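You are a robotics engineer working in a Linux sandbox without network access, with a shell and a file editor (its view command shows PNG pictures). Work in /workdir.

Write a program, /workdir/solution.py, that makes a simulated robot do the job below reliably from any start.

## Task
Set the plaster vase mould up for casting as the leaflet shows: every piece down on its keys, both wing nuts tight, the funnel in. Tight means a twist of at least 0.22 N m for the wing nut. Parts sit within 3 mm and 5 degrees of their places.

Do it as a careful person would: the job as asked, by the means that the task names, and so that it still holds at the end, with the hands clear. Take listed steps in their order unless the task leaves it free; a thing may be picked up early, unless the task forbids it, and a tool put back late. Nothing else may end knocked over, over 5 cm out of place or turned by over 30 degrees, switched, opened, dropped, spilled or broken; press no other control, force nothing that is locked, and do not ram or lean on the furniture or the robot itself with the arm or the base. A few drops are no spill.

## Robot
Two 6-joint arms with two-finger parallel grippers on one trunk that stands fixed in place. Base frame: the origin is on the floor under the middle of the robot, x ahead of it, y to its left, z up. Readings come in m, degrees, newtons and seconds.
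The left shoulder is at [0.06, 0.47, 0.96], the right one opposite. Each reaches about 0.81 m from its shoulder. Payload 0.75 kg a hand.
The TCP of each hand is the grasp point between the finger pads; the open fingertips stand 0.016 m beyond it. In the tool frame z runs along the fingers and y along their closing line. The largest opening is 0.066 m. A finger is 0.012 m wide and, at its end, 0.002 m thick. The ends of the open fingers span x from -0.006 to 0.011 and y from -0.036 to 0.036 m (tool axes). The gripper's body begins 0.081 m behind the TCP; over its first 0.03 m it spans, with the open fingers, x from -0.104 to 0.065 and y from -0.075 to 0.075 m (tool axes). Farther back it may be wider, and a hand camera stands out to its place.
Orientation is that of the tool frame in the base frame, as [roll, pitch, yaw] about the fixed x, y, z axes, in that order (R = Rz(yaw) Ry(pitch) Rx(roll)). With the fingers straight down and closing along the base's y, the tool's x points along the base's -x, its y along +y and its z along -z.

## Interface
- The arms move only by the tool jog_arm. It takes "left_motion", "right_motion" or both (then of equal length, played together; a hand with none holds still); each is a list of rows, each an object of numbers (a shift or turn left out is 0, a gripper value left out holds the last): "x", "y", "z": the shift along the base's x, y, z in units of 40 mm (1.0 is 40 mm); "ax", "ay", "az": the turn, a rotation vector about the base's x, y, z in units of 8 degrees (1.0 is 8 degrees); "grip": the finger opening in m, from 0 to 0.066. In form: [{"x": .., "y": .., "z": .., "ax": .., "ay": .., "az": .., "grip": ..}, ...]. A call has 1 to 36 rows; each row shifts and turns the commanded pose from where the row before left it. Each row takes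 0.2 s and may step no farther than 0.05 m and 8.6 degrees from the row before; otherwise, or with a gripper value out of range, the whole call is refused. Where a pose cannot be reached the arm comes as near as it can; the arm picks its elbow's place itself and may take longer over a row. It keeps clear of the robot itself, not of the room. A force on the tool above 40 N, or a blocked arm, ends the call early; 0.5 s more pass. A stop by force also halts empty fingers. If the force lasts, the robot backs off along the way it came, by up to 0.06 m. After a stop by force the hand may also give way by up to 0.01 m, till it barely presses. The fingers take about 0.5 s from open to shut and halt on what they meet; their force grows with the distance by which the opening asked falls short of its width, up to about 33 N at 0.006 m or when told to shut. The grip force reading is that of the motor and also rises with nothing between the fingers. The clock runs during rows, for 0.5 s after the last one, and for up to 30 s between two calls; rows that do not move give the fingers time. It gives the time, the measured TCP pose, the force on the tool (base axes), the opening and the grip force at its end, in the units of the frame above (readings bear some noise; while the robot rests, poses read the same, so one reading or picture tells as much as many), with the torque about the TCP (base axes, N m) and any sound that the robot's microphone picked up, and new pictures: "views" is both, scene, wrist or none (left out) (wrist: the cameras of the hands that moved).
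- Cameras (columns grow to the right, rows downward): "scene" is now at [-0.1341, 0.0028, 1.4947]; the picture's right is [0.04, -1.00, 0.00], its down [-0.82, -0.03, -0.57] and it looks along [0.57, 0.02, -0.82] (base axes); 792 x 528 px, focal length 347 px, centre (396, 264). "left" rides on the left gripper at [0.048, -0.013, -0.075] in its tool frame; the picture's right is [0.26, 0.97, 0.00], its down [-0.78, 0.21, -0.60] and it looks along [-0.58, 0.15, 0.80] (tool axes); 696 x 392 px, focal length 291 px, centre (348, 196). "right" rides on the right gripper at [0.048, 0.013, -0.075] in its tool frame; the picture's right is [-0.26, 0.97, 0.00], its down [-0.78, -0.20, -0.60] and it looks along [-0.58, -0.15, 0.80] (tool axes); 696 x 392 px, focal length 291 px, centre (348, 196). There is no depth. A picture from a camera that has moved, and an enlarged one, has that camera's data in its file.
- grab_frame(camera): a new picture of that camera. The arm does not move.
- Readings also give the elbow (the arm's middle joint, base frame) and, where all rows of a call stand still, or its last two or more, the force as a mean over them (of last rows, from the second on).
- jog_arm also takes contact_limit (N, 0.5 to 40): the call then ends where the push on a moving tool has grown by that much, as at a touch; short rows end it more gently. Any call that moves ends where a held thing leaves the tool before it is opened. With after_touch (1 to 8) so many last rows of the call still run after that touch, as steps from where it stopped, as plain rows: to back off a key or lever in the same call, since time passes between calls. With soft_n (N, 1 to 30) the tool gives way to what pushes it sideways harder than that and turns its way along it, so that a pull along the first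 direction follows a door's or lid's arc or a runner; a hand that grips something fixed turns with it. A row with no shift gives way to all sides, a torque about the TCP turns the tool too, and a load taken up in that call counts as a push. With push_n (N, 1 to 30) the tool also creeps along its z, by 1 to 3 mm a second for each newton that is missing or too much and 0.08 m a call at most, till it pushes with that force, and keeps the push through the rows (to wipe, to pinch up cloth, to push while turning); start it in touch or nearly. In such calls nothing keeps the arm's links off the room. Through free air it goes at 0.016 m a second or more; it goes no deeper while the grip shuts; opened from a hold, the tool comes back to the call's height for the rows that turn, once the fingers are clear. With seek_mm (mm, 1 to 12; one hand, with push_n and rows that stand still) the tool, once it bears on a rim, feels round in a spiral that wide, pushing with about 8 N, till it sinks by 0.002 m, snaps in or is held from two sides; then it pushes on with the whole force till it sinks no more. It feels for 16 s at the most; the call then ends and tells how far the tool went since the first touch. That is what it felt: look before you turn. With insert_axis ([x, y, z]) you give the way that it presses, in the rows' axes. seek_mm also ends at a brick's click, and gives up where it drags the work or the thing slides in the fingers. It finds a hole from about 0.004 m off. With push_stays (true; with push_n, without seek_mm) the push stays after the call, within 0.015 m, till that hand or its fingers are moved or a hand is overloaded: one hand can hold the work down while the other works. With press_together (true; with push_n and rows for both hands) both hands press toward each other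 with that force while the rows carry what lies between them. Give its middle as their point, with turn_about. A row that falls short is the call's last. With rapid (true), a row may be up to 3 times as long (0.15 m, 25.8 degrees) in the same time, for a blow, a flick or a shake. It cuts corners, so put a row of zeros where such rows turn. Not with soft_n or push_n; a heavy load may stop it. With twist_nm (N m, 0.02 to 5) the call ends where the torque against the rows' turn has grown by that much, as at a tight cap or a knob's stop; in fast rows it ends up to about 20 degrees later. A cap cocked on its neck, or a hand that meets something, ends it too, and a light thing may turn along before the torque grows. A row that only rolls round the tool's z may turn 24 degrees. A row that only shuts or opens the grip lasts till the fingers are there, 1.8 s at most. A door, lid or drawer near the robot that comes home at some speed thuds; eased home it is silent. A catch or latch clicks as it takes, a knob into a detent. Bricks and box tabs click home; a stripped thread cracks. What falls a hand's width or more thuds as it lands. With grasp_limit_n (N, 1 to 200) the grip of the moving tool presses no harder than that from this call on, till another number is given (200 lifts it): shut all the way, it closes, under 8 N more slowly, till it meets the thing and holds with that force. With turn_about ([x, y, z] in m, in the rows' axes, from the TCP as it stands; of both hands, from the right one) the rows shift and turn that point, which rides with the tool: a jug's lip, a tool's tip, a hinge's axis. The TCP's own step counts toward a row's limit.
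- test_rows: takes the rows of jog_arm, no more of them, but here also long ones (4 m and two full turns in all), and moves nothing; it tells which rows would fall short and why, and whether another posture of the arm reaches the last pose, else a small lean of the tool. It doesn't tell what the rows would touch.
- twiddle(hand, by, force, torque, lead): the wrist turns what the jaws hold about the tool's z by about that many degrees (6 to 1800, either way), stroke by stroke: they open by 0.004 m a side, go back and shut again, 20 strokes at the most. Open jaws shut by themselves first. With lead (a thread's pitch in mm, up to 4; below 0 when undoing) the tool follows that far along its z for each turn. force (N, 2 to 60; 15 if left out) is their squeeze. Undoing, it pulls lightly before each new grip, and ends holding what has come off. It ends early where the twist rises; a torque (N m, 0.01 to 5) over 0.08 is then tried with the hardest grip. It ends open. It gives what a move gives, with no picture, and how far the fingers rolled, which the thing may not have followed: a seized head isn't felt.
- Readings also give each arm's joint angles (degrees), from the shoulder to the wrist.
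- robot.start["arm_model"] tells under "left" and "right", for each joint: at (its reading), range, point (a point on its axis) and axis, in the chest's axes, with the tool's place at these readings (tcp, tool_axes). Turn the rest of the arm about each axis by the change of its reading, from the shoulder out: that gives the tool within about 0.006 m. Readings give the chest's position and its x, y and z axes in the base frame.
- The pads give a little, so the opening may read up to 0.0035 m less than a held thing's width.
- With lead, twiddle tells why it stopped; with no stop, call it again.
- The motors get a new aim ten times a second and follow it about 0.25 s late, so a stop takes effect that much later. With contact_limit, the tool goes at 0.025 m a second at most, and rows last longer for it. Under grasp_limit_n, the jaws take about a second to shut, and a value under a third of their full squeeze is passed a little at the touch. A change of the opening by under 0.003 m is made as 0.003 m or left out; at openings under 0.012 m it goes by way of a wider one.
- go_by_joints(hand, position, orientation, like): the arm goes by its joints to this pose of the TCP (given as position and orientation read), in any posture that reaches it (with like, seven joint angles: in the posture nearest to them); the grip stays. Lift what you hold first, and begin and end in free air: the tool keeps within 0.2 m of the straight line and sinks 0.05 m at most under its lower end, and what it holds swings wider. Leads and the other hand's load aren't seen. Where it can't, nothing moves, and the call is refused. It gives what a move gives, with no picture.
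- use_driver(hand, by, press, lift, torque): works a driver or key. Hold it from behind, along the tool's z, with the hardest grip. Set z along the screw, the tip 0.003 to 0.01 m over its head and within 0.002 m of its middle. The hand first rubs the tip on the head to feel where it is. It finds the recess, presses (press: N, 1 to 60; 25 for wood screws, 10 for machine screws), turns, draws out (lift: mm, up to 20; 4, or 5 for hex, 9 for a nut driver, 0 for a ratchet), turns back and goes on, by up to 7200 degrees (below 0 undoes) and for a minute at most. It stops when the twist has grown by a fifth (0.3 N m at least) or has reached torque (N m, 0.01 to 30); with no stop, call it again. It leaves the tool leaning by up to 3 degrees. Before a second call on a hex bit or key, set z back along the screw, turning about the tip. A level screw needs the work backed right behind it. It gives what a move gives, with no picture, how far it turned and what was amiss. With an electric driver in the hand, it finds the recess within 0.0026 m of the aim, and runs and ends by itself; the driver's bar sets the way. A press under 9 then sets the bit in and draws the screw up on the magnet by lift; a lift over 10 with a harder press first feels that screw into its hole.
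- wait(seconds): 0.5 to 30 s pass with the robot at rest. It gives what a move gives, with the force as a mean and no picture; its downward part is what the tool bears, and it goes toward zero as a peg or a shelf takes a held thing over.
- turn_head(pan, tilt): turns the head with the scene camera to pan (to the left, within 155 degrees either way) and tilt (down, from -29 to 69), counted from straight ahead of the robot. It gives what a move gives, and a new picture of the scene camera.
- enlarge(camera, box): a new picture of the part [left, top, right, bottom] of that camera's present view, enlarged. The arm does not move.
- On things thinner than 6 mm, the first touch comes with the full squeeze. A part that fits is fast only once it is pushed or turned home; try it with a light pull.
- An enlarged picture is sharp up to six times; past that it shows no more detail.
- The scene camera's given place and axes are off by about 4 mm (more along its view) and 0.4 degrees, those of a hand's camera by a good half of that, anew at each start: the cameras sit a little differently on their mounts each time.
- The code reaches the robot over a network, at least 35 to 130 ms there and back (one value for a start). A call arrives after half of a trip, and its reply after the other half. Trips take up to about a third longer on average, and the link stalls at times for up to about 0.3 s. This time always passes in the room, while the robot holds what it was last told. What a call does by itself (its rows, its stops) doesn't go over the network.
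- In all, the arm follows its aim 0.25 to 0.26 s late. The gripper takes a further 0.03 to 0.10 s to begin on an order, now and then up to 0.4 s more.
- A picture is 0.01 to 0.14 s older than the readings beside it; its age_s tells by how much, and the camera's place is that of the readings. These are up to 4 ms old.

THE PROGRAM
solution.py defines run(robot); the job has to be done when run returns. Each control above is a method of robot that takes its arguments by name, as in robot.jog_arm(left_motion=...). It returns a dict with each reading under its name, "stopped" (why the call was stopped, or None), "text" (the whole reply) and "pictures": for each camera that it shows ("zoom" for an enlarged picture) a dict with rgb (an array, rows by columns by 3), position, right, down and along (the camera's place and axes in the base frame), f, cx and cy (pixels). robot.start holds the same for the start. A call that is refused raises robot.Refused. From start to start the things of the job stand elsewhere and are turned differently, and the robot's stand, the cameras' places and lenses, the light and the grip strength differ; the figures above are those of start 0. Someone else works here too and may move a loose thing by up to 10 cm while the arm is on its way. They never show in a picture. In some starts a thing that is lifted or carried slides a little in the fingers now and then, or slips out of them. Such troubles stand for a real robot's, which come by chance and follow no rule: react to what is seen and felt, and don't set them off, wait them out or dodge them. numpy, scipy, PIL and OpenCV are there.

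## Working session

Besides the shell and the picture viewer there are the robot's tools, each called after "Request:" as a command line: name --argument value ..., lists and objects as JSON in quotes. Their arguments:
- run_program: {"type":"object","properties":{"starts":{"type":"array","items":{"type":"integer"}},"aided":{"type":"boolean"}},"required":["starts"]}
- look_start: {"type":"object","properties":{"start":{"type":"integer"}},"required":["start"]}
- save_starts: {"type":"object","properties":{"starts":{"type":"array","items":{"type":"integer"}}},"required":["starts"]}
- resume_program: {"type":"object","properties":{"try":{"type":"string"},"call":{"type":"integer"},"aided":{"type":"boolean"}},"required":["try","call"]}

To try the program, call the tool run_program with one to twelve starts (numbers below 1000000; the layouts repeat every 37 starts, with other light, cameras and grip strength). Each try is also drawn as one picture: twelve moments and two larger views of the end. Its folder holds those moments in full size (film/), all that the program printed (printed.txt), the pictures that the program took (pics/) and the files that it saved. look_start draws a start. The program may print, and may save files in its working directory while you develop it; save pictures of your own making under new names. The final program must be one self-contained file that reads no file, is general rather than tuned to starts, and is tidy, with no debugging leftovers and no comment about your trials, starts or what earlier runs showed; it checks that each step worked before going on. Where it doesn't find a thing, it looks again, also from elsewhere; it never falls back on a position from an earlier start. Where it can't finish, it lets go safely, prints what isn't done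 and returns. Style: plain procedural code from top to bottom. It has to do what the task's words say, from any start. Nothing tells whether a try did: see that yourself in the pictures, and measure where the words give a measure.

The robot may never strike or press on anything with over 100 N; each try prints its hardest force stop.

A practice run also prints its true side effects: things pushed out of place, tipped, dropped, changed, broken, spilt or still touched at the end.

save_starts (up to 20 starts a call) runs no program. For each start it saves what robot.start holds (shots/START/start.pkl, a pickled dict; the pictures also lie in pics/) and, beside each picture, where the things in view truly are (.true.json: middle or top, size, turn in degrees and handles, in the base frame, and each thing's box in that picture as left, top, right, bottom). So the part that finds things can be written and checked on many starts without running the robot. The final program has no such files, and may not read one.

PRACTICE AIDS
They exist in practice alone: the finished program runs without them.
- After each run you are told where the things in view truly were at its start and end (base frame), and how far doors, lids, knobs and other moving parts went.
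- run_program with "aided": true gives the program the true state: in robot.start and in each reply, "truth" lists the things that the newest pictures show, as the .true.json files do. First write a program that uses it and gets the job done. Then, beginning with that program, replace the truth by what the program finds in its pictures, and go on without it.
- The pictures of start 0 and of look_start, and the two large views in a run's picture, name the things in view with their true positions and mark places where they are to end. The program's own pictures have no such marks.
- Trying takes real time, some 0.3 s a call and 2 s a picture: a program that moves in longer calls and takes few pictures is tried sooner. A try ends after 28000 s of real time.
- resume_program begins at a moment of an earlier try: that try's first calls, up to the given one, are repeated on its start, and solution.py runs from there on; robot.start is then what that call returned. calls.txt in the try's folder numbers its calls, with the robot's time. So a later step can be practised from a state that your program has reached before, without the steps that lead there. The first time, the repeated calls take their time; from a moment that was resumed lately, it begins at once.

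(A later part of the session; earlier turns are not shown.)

```bash
cd /workdir/dev; cat p2_fit.py p4_find.py
```

```text
# ---------------------------------------------------------------- fitting shapes to pictures
# A view rides on a rig (a hand or the head); poses maps the names of rigs and things to poses.

def camera_pose(picture):
    T = np.eye(4)
    axes = np.array([picture[k] for k in ("right", "down", "along")], float).T
    u, _, vt = np.linalg.svd(axes)
    T[:3, :3], T[:3, 3] = u @ vt, picture["position"]
    return T


def make_view(picture, rig, mount):
    return {"rig": rig, "mount": mount, "f": picture["f"], "blurs": {},
            "centre": np.array([picture["cx"], picture["cy"]]) - 0.5,
            "rgb": np.asarray(picture["rgb"], np.float32)[..., :3]}


def blurred(view, step):
    if step not in view["blurs"]:
        view["blurs"][step] = cv2.GaussianBlur(view["rgb"], (0, 0), 0.8 * step)
    return view["blurs"][step]


def project(view, camera, points):
    """Pixels and depths of points."""
    q = (points - camera[:3, 3]) @ camera[:3, :3]
    depth = np.maximum(q[..., 2], 1e-3)
    return view["centre"] + view["f"] * q[..., :2] / depth[..., None], depth


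def sample(image, pixels):
    pixels = pixels.astype(np.float32)
    return cv2.remap(image, pixels[..., 0], pixels[..., 1], cv2.INTER_LINEAR,
                     borderMode=cv2.BORDER_REPLICATE)


def within(view, pixels, margin=3):
    height, width = view["rgb"].shape[:2]
    return np.all((pixels >= margin) & (pixels <= (width - 1 - margin, height - 1 - margin)), axis=-1)


def hidden(points, eye, solids):
    """Which points lie behind one of the solids, given as (planes, pose); the eye's own housing aside."""
    behind = np.zeros(len(points), bool)
    for planes, T in solids:
        planes = planes @ inv(T) + (0, 0, 0, 0.2 * MM)
        at_eye = planes @ np.r_[eye, 1]
        if at_eye.max() > 0.005:
            at_points = points @ planes[:, :3].T + planes[:, 3]
            rate = at_eye - at_points
            cross = -at_points / np.where(np.abs(rate) < 1e-12, 1e-12, rate)
            enter = np.where(rate < 0, cross, 0).max(axis=1)
            leave = np.where(rate >= 0, cross, 1).min(axis=1)
            behind |= np.maximum(enter, 0) < np.minimum(leave, 1)
    return behind


def outline(form, eye):
    """Points and tangents of the edges that face an eye, all in the thing's own frame."""
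    edges = form["edges"]
    sight = eye - edges[:, :3]
    sight /= np.linalg.norm(sight, axis=1)[:, None]
    one, two = (np.sum(sight * edges[:, k:k + 3], axis=1) for k in (6, 9))
    low, high = np.minimum(one, two), np.maximum(one, two)
    shown = np.where(edges[:, 12] > 0, low > 0.05, high > 0.05)
    rows = [edges[shown, :6]]
    for x, y, z0, r0, z1, r1 in form["cones"]:
        spread = (r0 + (r1 - r0) / (z1 - z0) * (eye[2] - z0)) / np.hypot(eye[0] - x, eye[1] - y)
        if abs(spread) < 0.95:
            for side in (-1, 1):
                a = np.arctan2(eye[1] - y, eye[0] - x) + side * np.arccos(spread)
                ends = [np.array([x + r * np.cos(a), y + r * np.sin(a), z]) / MM
                        for z, r in ((z0, r0), (z1, r1))]
                rows.append(line(*ends, Z, Z)[:, :6])
    rows = np.vstack(rows)
    return rows[:, :3], rows[:, 3:]


def visible_edges(view, poses, name, forms):
    """The thing's edge samples that a view shows: own points, pixels, picture normals, depths."""
    camera, T = poses[view["rig"]] @ view["mount"], poses[name]
    own, tangents = outline(forms[name], carry(inv(T), camera[:3, 3]))
    points = carry(T, own)
    pixels, depth = project(view, camera, points)
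    along = project(view, camera, points + 1e-4 * tangents @ T[:3, :3].T)[0] - pixels
    length = np.linalg.norm(along, axis=1)
    keep = within(view, pixels) & (depth > 0.015) & (length * depth / view["f"] > 2e-5)
    keep[keep] = ~hidden(points[keep], camera[:3, 3], solids_of(poses, forms))
    normals = along[keep, ::-1] * (-1, 1) / length[keep, None]
    return own[keep], pixels[keep], normals, depth[keep]


def solids_of(poses, forms):
    return [(planes, poses[name]) for name, form in forms.items() if name in poses
            for planes in form["solids"]]


def edges_across(view, pixels, normals, spread):
    """Offsets and strengths of the picture's edges along each sample's normal."""
    step = int(np.clip(np.median(spread) / 2.5, 1, 4))
    count = int(np.clip(3 * spread.max() / step + 2, 4, 30))
    offsets = step * np.arange(-count, count + 1.0)
    grid = pixels[:, None] + offsets[:, None] * normals[:, None]
    along = normals[:, None, ::-1] * (1, -1)
    colours = sum(sample(blurred(view, step), grid + k * step * along) for k in (-1.5, 0, 1.5)) / 3
    change = (colours[:, 2:] - colours[:, :-2]) / 2
    grey = change.mean(axis=2, keepdims=True)
    slope = np.linalg.norm(grey + 2 * (change - grey), axis=2)
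    before, peak, after = slope[:, :-2], slope[:, 1:-1], slope[:, 2:]
    fine = 0.5 * (before - after) / np.minimum(before - 2 * peak + after, -1e-6)
    strength = np.where((peak >= before) & (peak > after), peak ** 2 / (peak ** 2 + 64), 0)
    return offsets[2:-2] + step * np.clip(fine, -0.5, 0.5), strength


def fit(links, poses, forms, free, spreads=(2.0, 1.2, 0.7, 0.4, 0.25)):
    """Moves the free poses till the edges of each (view, thing) link lie on the picture's.

    free maps a name to (expected pose, its slack in mm and degrees about the outer axes).
    Gives for each link the share of its samples that lie on an edge, and their number.
    """
    column = {name: 6 * k for k, name in enumerate(free)}
    support = [(0.0, 0)] * len(links)
    for spread_mm in spreads:
        traces = []
        for k, (view, name) in enumerate(links):
            own, pixels, normals, depth = visible_edges(view, poses, name, forms)
            support[k] = (0.0, 0)
            if len(own) >= 4:
                spread = np.maximum(spread_mm * MM * view["f"] / depth, 0.8)
                traces.append((k, own, pixels, normals, spread,
                               *edges_across(view, pixels, normals, spread)))
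        for _ in range(3):
            H, g = np.zeros((6 * len(free),) * 2), np.zeros(6 * len(free))
            for name, (expected, slack) in free.items():
                shift, turn = gap(expected, poses[name])
                weight = 1 / np.r_[np.array(slack[:3]) * MM, np.radians(slack[3:])] ** 2
                span = np.arange(6) + column[name]
                H[span, span] += weight
                g[span] += weight * np.r_[shift, np.radians(turn)]
            for k, own, pixels, normals, spread, offsets, strength in traces:
                view, name = links[k]
                camera, points = poses[view["rig"]] @ view["mount"], carry(poses[name], own)
                now, depth = project(view, camera, points)
                miss = offsets - np.sum((now - pixels) * normals, axis=1)[:, None]
                pull = strength * np.exp(-0.5 * (miss / spread[:, None]) ** 2)
                total = pull.sum(axis=1)
                support[k] = (float(np.mean(pull.max(axis=1) > 0.15)), len(own))
                error = np.sum(pull * miss, axis=1) / (total + 1e-9)
                weight = total / (total + 0.2) / (1.0 + spread ** 2)
                inward = np.c_[normals * view["f"], -np.sum(normals * (now - view["centre"]), axis=1)]
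                rate = inward / depth[:, None] @ camera[:3, :3].T
                J = np.zeros((len(own), len(g)))
                for key, sign in ((name, 1), (view["rig"], -1)):
                    if key in free:
                        lever = np.cross(points - poses[key][:3, 3], rate)
                        J[:, column[key]:column[key] + 6] += sign * np.c_[rate, lever]
                H += J.T @ (J * weight[:, None])
                g += J.T @ (weight * error)
            step = np.linalg.solve(H, g)
            for name, c in column.items():
                poses[name] = nudged(poses[name], step[c:c + 3], np.degrees(step[c + 3:c + 6]))
    return support


def edge_maps(rgb, bins=8):
    """For each of some directions, how clearly an edge runs across it at each pixel."""
    smooth = cv2.GaussianBlur(rgb, (0, 0), 0.7)
    smooth = 2 * smooth - smooth.mean(axis=2, keepdims=True)
    gx, gy = (cv2.Sobel(smooth, cv2.CV_32F, *d) / 8 for d in ((1, 0), (0, 1)))
    xx, xy, yy = (np.einsum("ijk,ijk->ij", a, b) for a, b in ((gx, gx), (gx, gy), (gy, gy)))
    maps = []
    for a in np.arange(bins) * np.pi / bins:
        across = (xx - yy) * np.float32(np.cos(2 * a)) + xy * np.float32(2 * np.sin(2 * a))
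        maps.append(across / (xx + yy + 100))
    return np.array(maps)


def direction_bins(normals, bins):
    return np.round(np.arctan2(normals[:, 1], normals[:, 0]) * bins / np.pi).astype(np.int32) % bins


def votes(maps, pixels, normals, low, high):
    """Mean edge match of the samples for each whole shift from low up to high (column, row)."""
    bins, height, width = maps.shape
    total = np.zeros((high[1] - low[1], high[0] - low[0]), np.float32)
    for (u, v), k in zip(np.round(pixels).astype(int) + low, direction_bins(normals, bins)):
        u0, v0 = max(u, 0), max(v, 0)
        u1, v1 = min(u + total.shape[1], width), min(v + total.shape[0], height)
        if u1 > u0 and v1 > v0:
            total[v0 - v:v1 - v, u0 - u:u1 - u] += maps[k, v0:v1, u0:u1]
    return total / max(len(pixels), 1)


def peaks(score, count, apart):
    """The (value, column, row) of the highest separate peaks."""
    score, found = score.copy(), []
    for _ in range(count):
        _, value, _, (u, v) = cv2.minMaxLoc(score)
        found.append((value, u, v))
        cv2.circle(score, (u, v), apart, -1.0, -1)
    return found


def edge_finder(view, names, poses, forms, mover, scales):
    """For moves of a thing or rig, given in multiples of the scales, how the things' edge samples shift
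    in a view (mm), and a function that tells how well each move brings them onto the picture's edges."""
    camera = poses[view["rig"]] @ view["mount"]
    seen = [visible_edges(view, poses, name, forms) for name in names]
    points = np.vstack([carry(poses[name], own) for name, (own, *_) in zip(names, seen)])
    pixels, normals, depth = (np.concatenate([s[k] for s in seen]) for k in (1, 2, 3))
    if len(points) < 12:
        return None
    per_mm = view["f"] * MM / np.median(depth)
    zoom = min(1.0, 1 / (per_mm * np.clip(np.ptp(pixels, axis=0).max() / per_mm / 60, 0.6, 1.3)))
    maps = edge_maps(cv2.resize(view["rgb"], None, fx=zoom, fy=zoom, interpolation=cv2.INTER_AREA))
    maps = np.pad([cv2.GaussianBlur(m, (0, 0), 1.0) for m in maps], ((0, 0), (1, 1), (1, 1)))
    few = np.linspace(0, len(points) - 1, min(len(points), 150)).astype(int)
    points, pixels, which = points[few], pixels[few], direction_bins(normals[few], len(maps))
    rates = []
    for move in np.diag(scales) * (-0.1 if view["rig"] == mover else 0.1):
        moved = carry(nudged(poses[mover], move[:3] * MM, move[3:]) @ inv(poses[mover]), points)
        rates.append(10 * zoom * (project(view, camera, moved)[0] - pixels))
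    rates, start = np.float32(rates), np.float32((pixels + 0.5) * zoom + 1)

    def match(moves):
        u, v = ((start[:, k] + np.float32(moves) @ rates[..., k]).clip(0, maps.shape[2 - k] - 1).astype(np.int32)
                for k in (0, 1))
        return maps.take((which * maps.shape[1] + v) * maps.shape[2] + u).mean(axis=1)

    return rates.reshape(6, -1) / np.sqrt(len(few)), match


def likely_places(links, poses, forms, mover, slack, count=4):
    """Poses of a thing or rig, within some times its slack, at which the links' edges meet the pictures'."""
    finders = []
    for view in {id(view): view for view, _ in links}.values():
        names = [name for seen, name in links if seen is view and (view["rig"] == mover) != (name == mover)]
        finders += filter(None, [names and edge_finder(view, names, poses, forms, mover, np.array(slack, float))])
    if not finders:
        return []

    def score(moves):
        return np.mean([match(moves) for _, match in finders], axis=0) - 0.004 * np.sum(moves ** 2, axis=1)

    rates, chance = np.hstack([rate for rate, _ in finders]), np.random.default_rng(0)
    moves = chance.normal(size=(40000, 6)) * chance.uniform(0.2, 1, (40000, 1))
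    moves = moves[np.argsort(-score(moves))[:150]]
    for cells in (1.5, 1.2, 0.9, 0.7, 0.5, 0.3):
        spread = np.linalg.inv(rates @ rates.T / cells ** 2 + np.eye(6) * 4)
        trials = moves[:, None] + chance.multivariate_normal(np.zeros(6), spread, (len(moves), 40))
        trials[:, 0] = moves
        scores = score(trials.reshape(-1, 6)).reshape(len(moves), -1)
        moves = trials[np.arange(len(moves)), scores.argmax(axis=1)][np.argsort(-scores.max(axis=1))]
    best = []
    for move in moves:
        if len(best) < count and all(size((move - other) @ rates) > 3 for other in best):
            best.append(move)
    return [nudged(poses[mover], (move * slack)[:3] * MM, (move * slack)[3:]) for move in best]


# ---------------------------------------------------------------- finding things

LEVEL = (6, 6, 0.002, 0.002, 0.002, 6)  # the slack of a thing that stands on a level top
TIPPED = (6, 6, 4, 12, 12, 8)  # and of one that may have tipped over the board's edge
SIDES = [(0, 90, 0), (0, -90, 0), (90, 0, 0), (-90, 0, 0)]
FALLS = {"funnel": [(0, 67.1, 0)], "blue": SIDES + [(0, 180, 0)], "pink": SIDES + [(0, -172.5, 0)],
         "nut": [(90, 0, 0), (89.7, -8.8, 8.8), (89.7, 8.8, -8.8), (128.3, 0, 0)]}  # on its hub, or on its wings too
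UPRIGHT = np.eye(4)


def kind_of(name):
    return name.rstrip("12")


def lying(name):
    """The poses in which a part that has fallen over may lie at the origin."""
    rests = []
    for turn in FALLS.get(kind_of(name), []):
        points = carry(pose(turn=turn), FORMS[name]["rims"])
        rests.append(pose(-np.r_[(points.min(axis=0) + points.max(axis=0))[:2] / 2, points[:, 2].min()], turn))
    return rests


def overhead(view, poses, centre, extent, cell):
    """A patch of the table as the same camera would show it if it looked straight down."""
    camera = poses[view["rig"]] @ view["mount"]
    down = pose(camera[:3, 3])
    down[:3, :3] = np.array([-Y, -X, -Z]).T
    columns, rows = np.meshgrid(np.arange(int(extent[1] / cell)), np.arange(int(extent[0] / cell)))
    corner = np.array(centre) + np.array(extent) / 2
    points = np.dstack([corner[0] - cell * rows, corner[1] - cell * columns, 0 * rows + BOARD])
    coarse = cell * view["f"] / size(np.r_[centre, BOARD] - camera[:3, 3])
    rgb = sample(cv2.GaussianBlur(view["rgb"], (0, 0), 0.4 * coarse), project(view, camera, points)[0])
    return {"rig": view["rig"], "mount": inv(poses[view["rig"]]) @ down, "maps": edge_maps(rgb), "rgb": rgb,
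            "f": (camera[2, 3] - BOARD) / cell, "centre": (corner - camera[:2, 3])[::-1] / cell,
            "middle": np.array(centre), "cell": cell}


def guesses_by_edges(patch, poses, name, rest, count):
    """The best (score, pose) guesses for a thing that rests in a given way anywhere in an overhead patch."""
    form, (rows, columns) = FORMS[name], patch["rgb"].shape[:2]
    floor, level = TABLE if name == "board" else BOARD, np.abs(rest[2, :3]) @ form["dims"]
    maps = np.array([cv2.GaussianBlur(m, (0, 0), 1.0) for m in patch["maps"]])
    step = np.degrees(3 * patch["cell"] / (form["dims"][0] / 2))
    period = 360 if toppled(rest) else form["period"]
    yaws = np.linspace(0, period, int(period / step) + 2)[:-1]
    low, high, scores = (-(columns // 2), -(rows // 2)), (columns // 2, rows // 2), []
    for yaw in yaws:
        trial = {patch["rig"]: poses[patch["rig"]], name: flat(*patch["middle"], floor, yaw) @ rest}
        own, pixels, normals, _ = visible_edges(patch, trial, name, FORMS)
        high_up = np.flatnonzero(np.abs(carry(rest, own)[:, 2] - level) < 0.021)
        few = high_up[np.linspace(0, len(high_up) - 1, min(len(high_up), 90)).astype(int)]
        scores.append(votes(maps, pixels[few], normals[few], low, high))
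    height = (poses[patch["rig"]] @ patch["mount"])[2, 3] - floor - level
    return [(value, flat(*(patch["middle"] - (np.array([v, u]) + low[::-1]) * height / patch["f"]), floor,
                         yaws[np.argmax([score[v, u] for score in scores])] + flip) @ rest)
            for value, u, v in peaks(np.max(scores, axis=0), count, 5) for flip in (0, 180)[:1 + toppled(rest)]]


def guesses_by_tint(patch, poses, name, rest, count):
    """(Score, pose) guesses for a thing that rests in a given way where an overhead patch has most of its tint."""
    tint = cv2.GaussianBlur(patch["rgb"] @ np.float32(FORMS[name]["tint"]), (0, 0), 0.015 / patch["cell"])
    eye = (poses[patch["rig"]] @ patch["mount"])[:3, 3]
    slants = [(value, (patch["centre"] - (u, v))[::-1] / patch["f"])
              for value, u, v in peaks(tint, 3, int(0.05 / patch["cell"]))]
    return [(value, flat(*eye[:2] + slant * (eye[2] - BOARD - level), BOARD, yaw) @ rest) for value, slant in slants
            for level in (0.02, 0.026, 0.032) for yaw in np.arange(0, 360, 1080 / count)]


def corners_of(name, T):
    return carry(T, FORMS[name]["corners"])


def floor_of(name, T):
    return carry(T, FORMS[name]["rims"])[:, 2].min()


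def footprint(name, T, margin=0.0):
    middle, sides, yaw = cv2.minAreaRect(np.float32(corners_of(name, T)[:, :2] / MM))
    return middle, tuple(np.array(sides) + 2 * margin / MM), yaw


def overlap(one, two):
    return cv2.rotatedRectangleIntersection(one, two)[0] != cv2.INTERSECT_NONE


def over_board(board, point, margin=0.0):
    return bool(np.all(np.abs(carry(inv(board), point)[:2]) < FORMS["board"]["dims"][:2] / 2 - margin))


def tint_fits(view, poses, name):
    form, camera = FORMS[name], poses[view["rig"]] @ view["mount"]
    colour = sample(view["rgb"], project(view, camera, carry(poses[name], form["face"]))[0][None])[0].mean(axis=0)
    return colour @ form["tint"] >= 0.5 * size(colour - colour.mean()) * size(form["tint"])


def enough(name, T=UPRIGHT, known=False):
    """The share of a thing's edges that a picture has to bear out."""
    if name in ("funnel", "board"):
        return 0.58
    return 0.86 if toppled(T) and not known else 0.78 if tilt_of(T) > 3 else 0.72


def spins_of(name, T):
    """The turns about its own axis at which a thing is tried: all for an upright nut, slight ones on its side."""
    if kind_of(name) != "nut" or tilt_of(T) > 110:
        return [0]
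    return (0, 11.25, -11.25, 22.5, -22.5) if toppled(T) else (0, 30, -30, 60, -60, 90)


def on_mould(poses, name):
    return name in PARTS and name in poses and floor_of(name, poses[name]) > BOARD + 0.008


def placed(poses, name, T):
    """The poses with this thing at T; the base takes along what is on it."""
    if name != "base" or name not in poses:
        return poses | {name: T}
    T = T @ flat(0, 0, 0, 180 * (abs(wrap(yaw_of(T) - yaw_of(poses[name]))) > 90))
    return poses | {part: T @ inv(poses[name]) @ poses[part] for part in PARTS if on_mould(poses, part)} | {name: T}


def resting_at(level, view, poses, name):
    """A thing's pose, moved along the line of sight till the thing rests at this level."""
    ray = carry(poses[name], FORMS[name]["dims"] * Z / 2) - (poses[view["rig"]] @ view["mount"])[:3, 3]
    return nudged(poses[name], ray * (level - floor_of(name, poses[name])) / ray[2])


def or_tipped(view, poses, forms, name, share):
    """A part's share and pose; or those of the part tipped over the board's edge, if a view bears that out better."""
    level = poses[name]
    if (name not in PARTS or toppled(level) or not 0.35 < share < 0.88
            or over_board(poses["board"], level[:3, 3], 0.025)):
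        return share, level
    best, T = lock_thing(view, poses, forms, name, TIPPED, TIPPED)
    if best < share + 0.08 or toppled(T) or over_board(poses["board"], T[:3, 3], 0.008):
        return share, level
    sunk = resting_at(TABLE, view, poses | {name: T}, name)
    other, trial = lock_on([(view, name)], poses | {name: sunk}, forms, {name: (sunk, LEVEL)}, name, LEVEL, 0)
    return (other, trial[name]) if other > best - 0.06 else (best, T) if near(T, sunk, 0.008) else (share, level)


def check_guess(view, poses, name, guess):
    """Fits a thing from a guess; gives the share of its edges that the view bears out, and its pose.
    The share is None where the view shows too little of the place."""
    trial, eye = placed(poses, name, guess), (poses[view["rig"]] @ view["mount"])[:3, 3]
    (share, count), = fit([(view, name)], trial, FORMS, {name: (trial[name], LEVEL)}, (2.5, 1.5, 0.9, 0.6))
    middle = carry(trial[name], FORMS[name]["dims"] * Z / 2)
    if (name != "board" and abs(floor_of(name, guess) - BOARD) < 0.004
            and not over_board(poses["board"], middle, -0.002)):
        return check_guess(view, poses, name, resting_at(TABLE, view, trial, name))
    if count < 0.3 * len(outline(FORMS[name], carry(inv(guess), eye))[0]):
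        return None, guess
    share, trial[name] = or_tipped(view, trial, FORMS, name, share)
    return share * (1 if tint_fits(view, trial, name) else 0.7), trial[name]


def leaflet_frame(board):
    """The middle of the board's far edge, with x pointing away; the leaflet stands behind it."""
    return flat(*board[:2, 3], TABLE, wrap(yaw_of(board) + 90, 180)) @ pose((FORMS["board"]["dims"][1] / 2, 0, 0))


def search(patches, poses, name, rest=UPRIGHT):
    """Looks in (view, patch) pairs for a thing that rests in a given way, where nothing else is known to be.
    Gives the best share of its edges that is borne out, and the pose."""
    guess, count = guesses_by_edges, {"nut": 16, "board": 1}.get(kind_of(name), 6)
    if name == "funnel" and toppled(rest):
        guess, count = guesses_by_tint, 72
    guesses = [(value, T, view) for view, patch in patches for value, T in guess(patch, poses, name, rest, count)]
    taken = [footprint(other, poses[other], -0.007) for other in ["base"] + PARTS
             if other in poses and other != name and not on_mould(poses, other)]

    def vacant(T):
        behind = carry(inv(leaflet_frame(poses["board"])), T[:3, 3]) if "board" in poses else np.zeros(3)
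        return ((behind[0] < 0.06 or abs(behind[1]) > 0.3)
                and not any(overlap(footprint(name, T, -0.005), place) for place in taken))

    best = [(view, T) for _, T, view in sorted(guesses, key=lambda guess: -guess[0]) if vacant(T)][:count]
    checks = [check_guess(view, poses, name, T) for view, T in best]
    share, T = max((check for check in checks if check[0] and vacant(check[1])), key=lambda check: check[0],
                   default=(0.0, rest))
    dbg("  search", name, share and round(share, 2), T is not None and (T[:3, 3].round(3), round(yaw_of(T))))  # DBG
    return share, T


def find_missing(poses, missing, looks):
    """Searches (view, middle of a patch) pairs for the missing things; gives those that it doesn't find.
    Only the head's pictures are fine enough to tell a fallen nut from other clutter."""
    patches, left, fine = {}, [], all(view["rig"] == "head" for view, _ in looks)
    for name in missing:
        cell = 0.001 if name.startswith("nut") else 0.0018
        if cell not in patches:
            patches[cell] = [(view, overhead(view, poses, middle, (0.5, 0.5), cell)) for view, middle in looks]
        share, T = search(patches[cell], poses, name)
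        if share < enough(name) + 0.13 and (fine or kind_of(name) != "nut"):
            fallen = [search(patches[cell], poses, name, rest) for rest in lying(name)]
            share, T = max([(share, T)] + fallen, key=lambda found: found[0] - 0.08 * toppled(found[1]))
        if share > enough(name, T):
            poses.update(placed(poses, name, T))
        else:
            left.append(name)
    return left
```

```bash
cd /workdir/dev; cat p5_plan.py
```

```text
# ---------------------------------------------------------------- planning
# A hold is the tool's pose in the frame of the thing it grips; a way is (cost, arm, hold).

SEATS = {"foot": (0, 14), "blue": (28, 32), "pink": (28, 68), "top": (0, 104), "bar": (0, 120),
         "nut": (ROD_X, 132), "funnel": (0, 108)}
GRIPS = {  # the pinch's height, its offsets along the thing, the hand's yaws, and a cost
    "foot": [(11, range(-40, 41, 10), (0, 180), 0)], "top": [(10, range(-40, 41, 10), (0, 180), 0)],
    "blue": [(25, (-10, 0, 10), (0, 180), 0)], "pink": [(25, (-10, 0, 10), (0, 180), 0)],
    "bar": [(8.5, range(-40, 41, 20), (0, 180), 0)], "funnel": [(47, [0], range(0, 360, 30), 0)],
    "nut": [(7.5, [0], (0, 180), 0), (7.5, [0], (20, 200, -20, 160), 1), (14, [0], (90, 270), 1)]}
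FERRY_GRIPS = GRIPS | {kind: GRIPS[kind] + [(23, (-21, 21), (90, 270), 4)] for kind in ("blue", "pink")}
FERRY_GRIPS["nut"] = GRIPS["nut"] + [(17, [0], (90, 270), 3)]
FALLEN_GRIPS = {kind: [(18, [0], (0, 180), 0), (18, (-22, 22), (90, 270), 1)] for kind in ("blue", "pink")}
FALLEN_GRIPS["funnel"] = [(47, [0], (0, 180), 0)]
FALLEN_GRIPS["nut"] = [(14, [0], (90, 270), 0), (16, [-1.2], (79, 101), 1), (16, [1.2], (259, 281), 1)]
ROOMY, TIGHT = 0.005, 0.002  # the margins of a plan, and of one for which there is no such room
PINCH = pose((0.0035, 0, 0.013))
FERRY_COST = {"funnel": 3}  # it topples easily
SLIDE_SHARES = [  # how much of its shift and of its turn the base may make in one go, best first
    (1, 1), (1, 0.5), (0.5, 0.5), (1, 0.25), (0.5, 0.25), (0.25, 0.25), (1, 0), (0.5, 0), (0, 0.15)]


def near(one, two, distance):
    return size(one[:3, 3] - two[:3, 3]) < distance


def seat_of(poses, name):
    """Where a part belongs. Of two like parts the left one takes the left seat, if both are free."""
    x, z = SEATS[kind_of(name)]
    if name == "funnel" and on_mould(poses, "top") and on_mould(poses, "bar"):
        return flat(*(poses["top"][:2, 3] + poses["bar"][:2, 3]) / 2, poses["base"][2, 3] + z * MM)
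    seats = [poses["base"] @ flat(0, 0, 0, yaw) @ pose((x * MM, 0, z * MM)) for yaw in (0, 180)]
    twins = [poses[other] for other in poses if other != name and kind_of(other) == kind_of(name)]
    for seat, other in (seats, seats[::-1]):
        if near(poses[name], seat, 0.03) or any(near(twin, other, 0.03) for twin in twins):
            return seat
    leftmost = all(poses[name][1, 3] >= twin[1, 3] for twin in twins)
    return (max if leftmost else min)(seats, key=lambda seat: seat[1, 3])


def foresee(poses, base, name):
    """The poses as they will be when this part's turn comes."""
    poses = poses | {"base": base}
    return poses | {other: seat_of(poses, other) for other in PARTS[:PARTS.index(name)] if other in poses}


def obstacles(poses, floor, skip=None):
    """What a hand has to keep off: points of the things above a floor, the floor, and the leaflet.
    The room under the bar's ends and the funnel's rim can't be reached from above, so it counts as taken;
    the funnel topples at a touch, so it counts as larger than it is."""
    points = np.vstack([carry(raised(T, -drop), FORMS[name]["skin"] * ((1.25, 1.25, 1.1) if name == "funnel" else 1))
                        for name, T in poses.items() if name in FORMS and name != skip
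                        for drop in {"bar": (0, 0.04, 0.08), "funnel": (0, 0.025)}.get(name, [0])])
    return SimpleNamespace(points=points[points[:, 2] > floor + 0.003], floor=floor,
                           leaflet=inv(leaflet_frame(poses["board"])))


def loaded(opening, name, hold):
    """The bodies of the gripper and of the thing that it holds, in the tool frame."""
    hand, thing = gripper(opening), FORMS[name]
    return {"solids": hand["solids"] + [planes @ hold for planes in thing["solids"]],
            "corners": np.vstack([hand["corners"], carry(inv(hold), thing["corners"])])}


def clearance(arm, T, body, room):
    """How far a hand and its forearm keep from the things, the leaflet and the robot's deck,
    and how far from the floor or the board."""
    own, forearm, corners = carry(inv(T), room.points), wrist_of(arm, T), carry(T, body["corners"])
    gaps = [(planes[:, :3] @ own.T + planes[:, 3:]).max(axis=0).min(initial=1) for planes in body["solids"]]
    along = np.clip((room.points - arm.shoulder) @ forearm / (forearm @ forearm), 0, 1)
    gaps.append(np.linalg.norm(room.points - arm.shoulder - np.outer(along, forearm), axis=1).min(initial=1) - 0.04)
    x, y, z = carry(room.leaflet, corners).T
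    gaps.append(np.maximum(0.02 + 0.56 * np.maximum(z, 0.08) - x, np.abs(y) - 0.3).min())
    gaps.append(np.maximum(corners[:, 0] - 0.19, corners[:, 2] - 0.84).min())
    above_board = (x < 0) & (x > -FORMS["board"]["dims"][1]) & (np.abs(y) < FORMS["board"]["dims"][0] / 2)
    return min(gaps), (corners[:, 2] - np.maximum(room.floor, BOARD * above_board)).min()


def width_at(name, hold):
    return float(np.ptp(carry(inv(hold), FORMS[name]["corners"])[:, 1]))


def opening_for(name, hold):
    return min(WIDE, round(width_at(name, hold) + 0.018, 3))


def strain(arm, T, opening, room, margin):
    """The cost of a pose of the tool; infinite if it can't be taken with that margin."""
    spare = min(spare_reach(arm, T), spare_reach(arm, raised(T, 0.03)))
    if spare < 2 * margin - 0.004 or T[2, 2] > 30 * (0.005 - margin) - 0.55:
        return np.inf
    free, height = clearance(arm, T, gripper(opening), room)
    if free < margin or height < margin - 0.0045:
        return np.inf
    angles = posture(arm, T)
    if (np.any(np.abs(angles - arm.limits.mean(axis=1)) > np.ptp(arm.limits, axis=1) / 2 - 2000 * margin)
            or angles[4] < 3000 * margin):
        return np.inf
    return (max(0, 0.02 - spare) / 0.005 + max(0, 0.014 - free) / 0.003 + max(0, 0.006 - free) / 0.001
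            + (angles[5] / 150) ** 4)


def workable(poses, name, T, ways, margin=ROOMY):
    """Those of the ways that can be taken with the thing at T, with their strain added, best first."""
    room = obstacles(poses | {name: T}, floor_of(name, T), name if name != "base" else None)
    rated = [(cost + strain(arm, T @ hold, opening_for(name, hold), room, margin), arm, hold)
             for cost, arm, hold in ways]
    return sorted((way for way in rated if way[0] < np.inf), key=lambda way: way[0])


def all_ways(arms, name, grips=GRIPS, most_lean=40):
    """The ways to grip a part; those that have failed before cost more."""
    ways = []
    for height, offsets, yaws, cost in grips[kind_of(name)]:
        for x, yaw, lean, arm in itertools.product(offsets, yaws, range(-most_lean, most_lean + 1, 10), arms):
            hold = flat(0, 0, height * MM, yaw) @ upright((x * MM, 0, 0), 0, lean) @ inv(PINCH)
            failures = sum(part == name and np.allclose(hold, other) for part, other in arm.shunned)
            ways.append((cost + (lean / 20) ** 2 + (x / 25) ** 2 + failures, arm, hold))
    return ways


def edges_in_view(arm, poses, names, tool, opening):
    """How many edge samples of these things a hand's camera shows past the fingers, from a little over a pose."""
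    scene = {name: poses[name] for name in names if name in poses} | {"hand": raised(tool, 0.02)}
    return sum(len(visible_edges(arm.view, scene, name, FORMS | {"hand": gripper(opening)})[0])
               for name in names if name in poses)


def mould_in_view(arm, poses, seat, tool):
    """How much of the mould a hand's camera shows as the fingers hold a nut over its seat."""
    key = tuple((inv(seat) @ tool)[:3].round(2).flat)
    if key not in arm.outlooks:
        arm.outlooks[key] = edges_in_view(arm, poses, ["base"] + PARTS[:7], tool, 0.017)
    return arm.outlooks[key]


def seating_plans(arms, poses, name, margin=ROOMY):
    """All (way, seat) by which the part could be set on its seat, whatever its present place.
    A nut is set on by the hand's camera alone, so that has to show enough of the mould."""
    step, ways = 30 if kind_of(name) == "nut" else max(FORMS[name]["period"], 60), all_ways(arms, name)
    seats = [seat_of(poses, name) @ flat(0, 0, 0, yaw) for yaw in range(0, 360, step)]
    plans = []
    for seat in seats:
        for cost, arm, hold in workable(poses, name, seat, ways, margin):
            blind = 0.0
            if kind_of(name) == "nut":
                blind = max(0.0, 1 - mould_in_view(arm, poses, seats[0], seat @ hold) / 600)
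            if blind < 0.58 or margin == TIGHT:
                plans.append(((cost + 6 * blind ** 2, arm, hold), seat))
    return plans


def best_plan(poses, name, T, plans, margin=ROOMY):
    """The cheapest of the (way, goal) plans by which the part can be picked up at T, or None."""
    best = {}
    for way, goal in sorted(plans, key=lambda plan: -plan[0][0]):
        best[way[1].name, id(way[2])] = way, goal
    ways = workable(poses, name, T, [way for way, _ in best.values()], margin)
    return (ways[0], best[ways[0][1].name, id(ways[0][2])][1]) if ways else None


def on_board(poses, name, T):
    """How far the thing's corners keep inside the board's edges."""
    corners = carry(inv(poses["board"]) @ T, FORMS[name]["corners"])
    return (FORMS["board"]["dims"][:2] / 2 - np.abs(corners[:, :2])).min()


def ring_place(poses):
    return tuple(carry(poses["board"], (0.2, 0, 0))[:2] / MM), (30, 30), 0


def lane(poses, target):
    """The footprints that the base sweeps on its way to the target."""
    shift, turn = gap(target, poses["base"])
    return [footprint("base", nudged(poses["base"], share * shift, share * turn), 0.012)
            for share in np.linspace(0, 1, 5)]


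def in_lane(name, T, places):
    return any(overlap(footprint(name, T), place) for place in places)


def free_spots(poses, name):
    """(Cost, pose) of the spots on the board where a part has room."""
    taken = [footprint(other, T) for other, T in poses.items() if other in FORMS and other not in (name, "board")]
    taken.append(ring_place(poses))
    spots, yaws = [], range(0, 360, 90 if name == "funnel" else 45)
    for x, y, yaw in itertools.product(np.arange(-0.36, 0.37, 0.02), np.arange(-0.14, 0.15, 0.02), yaws):
        T = poses["board"] @ flat(x, y, BOARD - TABLE, yaw)
        inside = on_board(poses, name, T)
        if inside > 0.005 and not near(T, poses[name], 0.02):
            crowded = [any(overlap(footprint(name, T, margin), place) for place in taken) for margin in (0.012, 0.03)]
            if not crowded[0]:
                cost = 0.2 * size(T[:3, 3] - poses[name][:3, 3]) + 0.04 * crowded[1] + 0.02 * (inside < 0.015)
                spots.append((cost, T))
    return spots


def ferry_plan(arms, poses, name, ways, target, places):
    """A (way, goal) that takes a part to a free spot, off the given places, from which it can be seated
    with the base at its target; or else to one from which the other hand can take it on."""
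    future = foresee(poses, target, name)
    plans, spots = seating_plans(arms, future, name), free_spots(poses, name)
    setters = [arm for arm in arms if any(way[1] is arm for way, _ in plans)]
    takers = [arm for arm in setters if not any(way[1] is arm for way in ways)]
    for direct in (True, False):
        hands, found = setters if direct else takers, []
        ranked = [(cost + max(0.54, min(size(T[:2, 3] - arm.shoulder[:2]) for arm in hands)), T) for cost, T in spots
                  if hands and min(size(T[:2, 3] - way[1].shoulder[:2]) for way in ways) < 0.68
                  and not (direct and in_lane(name, T, places))]
        for rank, T in sorted(ranked, key=lambda spot: spot[0])[:500]:
            onward = workable(poses, name, T, ways[:24])
            then = onward and (best_plan(future, name, T, plans) if direct
                               else workable(poses, name, T, all_ways(takers, name)))
            if then:
                found.append((rank + 0.02 * (onward[0][0] + then[0][0]), onward[0], T))
            if len(found) == 24:
                break
        if found:
            return min(found, key=lambda plan: plan[0])[1:]
    return None


def righting_plan(arms, poses, name):
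    """A (part, way, goal) that stands a fallen part on a free spot, or else lays it so that it can be stood up next.
    The less the hand's camera shows at the grip, the more a way costs."""
    ways, T = all_ways(arms, name, FALLEN_GRIPS, 180), poses[name]
    firsts = [(cost + 10 * max(0.0, 1 - edges_in_view(arm, poses, FORMS, T @ hold, WIDE) / 900) ** 2, arm, hold)
              for cost, arm, hold in workable(poses, name, T, ways)]
    lasts = [way for way in ways if way[2][2, 2] < -0.6]
    spots = sorted(free_spots(poses, name), key=lambda spot: spot[0])
    for rest in [UPRIGHT] + lying(name):
        fitting, plans = [way for way in firsts if (rest @ way[2])[2, 2] < -0.55], []
        for _, spot in spots[:1200] if fitting else []:
            onward = workable(poses, name, spot @ rest, fitting)
            then = onward and (onward if rest is UPRIGHT else workable(poses, name, spot @ rest, lasts))
            if then:
                plans.append((onward[0][0] + then[0][0], name, onward[0], spot @ rest))
            if len(plans) == 24:
                break
        if plans:
            return min(plans, key=lambda plan: plan[0])[1:]
    return None


def clearing_plan(arms, poses, name, target, margin):
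    """A (part, way, goal) that ferries this part, or else a neighbour that is in the hand's way."""
    loose = [part for part in PARTS if part in poses and (part == name or not on_mould(poses, part))]
    for part in sorted(loose, key=lambda part: size(poses[part][:3, 3] - poses[name][:3, 3]))[:4]:
        places, without = lane(poses, target), {other: T for other, T in poses.items() if other != part}
        if part != name:
            places.append(footprint(name, poses[name], 0.08))
            before, after = (workable(scene, name, poses[name], all_ways(arms, name, FERRY_GRIPS, 50), margin)
                             for scene in (poses, without))
            if len(after) == len(before):
                continue
        ways = workable(poses, part, poses[part], all_ways(arms, part, FERRY_GRIPS, 50), margin)
        plan = ways and ferry_plan(arms, poses, part, ways, target, places)
        if plan:
            return part, *plan
    return None


def hooks(arms, poses, name):
    """For a top that lies too far off for any hold: the ways to set shut fingers into its hole, best first."""
    T = poses[name]
    if name != "top" or min(size(T[:2, 3] - arm.shoulder[:2]) for arm in arms) < 0.59:
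        return []
    ways = [((lean / 20) ** 2, arm, upright((0, 0, 0.012), yaw, lean) @ inv(PINCH))
            for arm, yaw, lean in itertools.product(arms, range(0, 360, 20), range(-35, 36, 5))]
    return workable(poses, name, T, ways)


def base_margin(arms, poses, T):
    """The reach to spare, with the fingers straight down, over the rods of a base at T; and, leaning a little,
    over the seats of the halves."""
    halves = [poses[name][1, 3] for name in PARTS[1:5] if name in poses] or [0.0]
    setter = arms[0] if np.mean(halves) >= 0 else arms[1]
    rods = [max(spare_reach(arm, upright(point, 0)) for arm in arms) - 0.014
            for point in carry(T, box((-ROD_X, ROD_X), [0], [165]) * MM)]
    seats = [spare_reach(setter, upright(point, 0)) + 0.025 for point in carry(T, box((-28, 28), [0], [130]) * MM)]
    return min(rods + seats)


def seating_cost(arms, poses, target, name):
    """What it costs to seat a part from where it is, with the base at a target; None if it can't be done."""
    future = foresee(poses, target, name)
    plan = best_plan(future, name, poses[name], seating_plans(arms, future, name))
    return plan and plan[0][0]


def base_target(arms, poses):
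    """The place on the board where the arms can work on the base and least has to be ferried for it."""
    now, options, parts = poses["base"], [], [name for name in PARTS if name in poses]
    for x, y, turn in itertools.product(np.arange(0.28, 0.5, 0.01), np.arange(-0.14, 0.15, 0.01), range(-90, 91, 10)):
        T = flat(x, y, BOARD, yaw_of(now) + turn)
        inside = on_board(poses, "base", T)
        if inside > -0.03:
            cost = 400 * max(0, 0.012 - base_margin(arms, poses, T)) + 200 * max(0, 0.003 - inside)
            options.append((cost + 5 * size(T[:3, 3] - now[:3, 3]) + abs(turn) / 30, T))
    rated, shortlist = [], []
    for cost, T in sorted(options, key=lambda option: option[0])[:400]:
        places = lane(poses, T)
        blockers = [name for name in parts if in_lane(name, poses[name], places)]
        cost += 100 * any(overlap(ring_place(poses), place) for place in places)
        rated.append((cost + sum(FERRY_COST.get(name, 1) for name in blockers), T, blockers))
    for cost, T, blockers in sorted(rated, key=lambda option: option[0]):
        if len(shortlist) < 5 and not any(near(T, other, 0.025) and size(gap(T, other)[1]) < 15
                                          for _, other in shortlist):
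            costs = {name: seating_cost(arms, poses, T, name) for name in parts if name not in blockers}
            cost += sum(1.5 * FERRY_COST.get(name, 1) if c is None else 0.15 * c for name, c in costs.items())
            shortlist.append((cost, T))
    return min(shortlist, key=lambda option: option[0])[1]


def rod_plan(arms, poses, target):
    """A way for each arm to grip a rod, and a goal toward the target that both can draw the base to."""
    shift, turn = gap(target, poses["base"])
    for along, about in SLIDE_SHARES:
        goal, pairs = nudged(poses["base"], along * shift, about * turn), []
        if max(size(along * shift) / 0.008, size(about * turn) / 4) < 1:
            continue
        if along != about and any(in_lane(name, poses[name], lane(poses, goal)) for name in PARTS if name in poses):
            continue
        for end in (1, -1):
            choices = []
            for arm in arms:
                holds = [upright((end * arm.side * ROD_X * MM, 0, 0.07), yaw, lean) @ pose((-0.003, 0, -0.004))
                         for yaw in range(0, 360, 15) for lean in (35, 45, 55)]
                ways = [(5 * hold[2, 2] + 5, arm, hold) for hold in holds]
                choices.append(workable(poses, "base", goal, workable(poses, "base", poses["base"], ways)))
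            pairs += [(left, right) for left, right in itertools.product(*choices)
                      if all(size(carry(left[2] - right[2], -back * Z)) > 0.2 for back in (0.1, 0.2))]
        if pairs:
            return min(pairs, key=lambda pair: pair[0][0] + pair[1][0]), goal
    return None


def to_clear(arms, poses, target):
    """The parts that lie in the base's way, and the others that could not be seated from where they are."""
    parts, places = [name for name in PARTS if name in poses], lane(poses, target)
    blockers = [name for name in parts if target is not poses["base"] and in_lane(name, poses[name], places)]
    others = [name for name in parts if name not in blockers]
    return blockers, (name for name in others if seating_cost(arms, poses, target, name) is None)
```

```bash
cd /workdir; ls runs | tail -20; ls runs/034_start104/pics | sort -n | head -12; ls runs/032_start30/pics | sort -n | head -12
```

```text
029_start52
029_start53
029_start58
029_start59
029_start60
030_start58
031_start53
032_start24
032_start25
032_start26
032_start27
032_start28
032_start29
032_start30
032_start31
032_start32
032_start33
034_start104
034_start106
034_start141
000_left.json
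000_left.png
000_right.json
000_right.png
000_scene.json
000_scene.png
007_scene.json
007_scene.png
008_zoom.json
008_zoom.png
009_zoom.json
009_zoom.png
000_left.json
000_left.png
000_right.json
000_right.png
000_scene.json
000_scene.png
007_scene.json
007_scene.png
008_zoom.json
008_zoom.png
009_zoom.json
009_zoom.png
```

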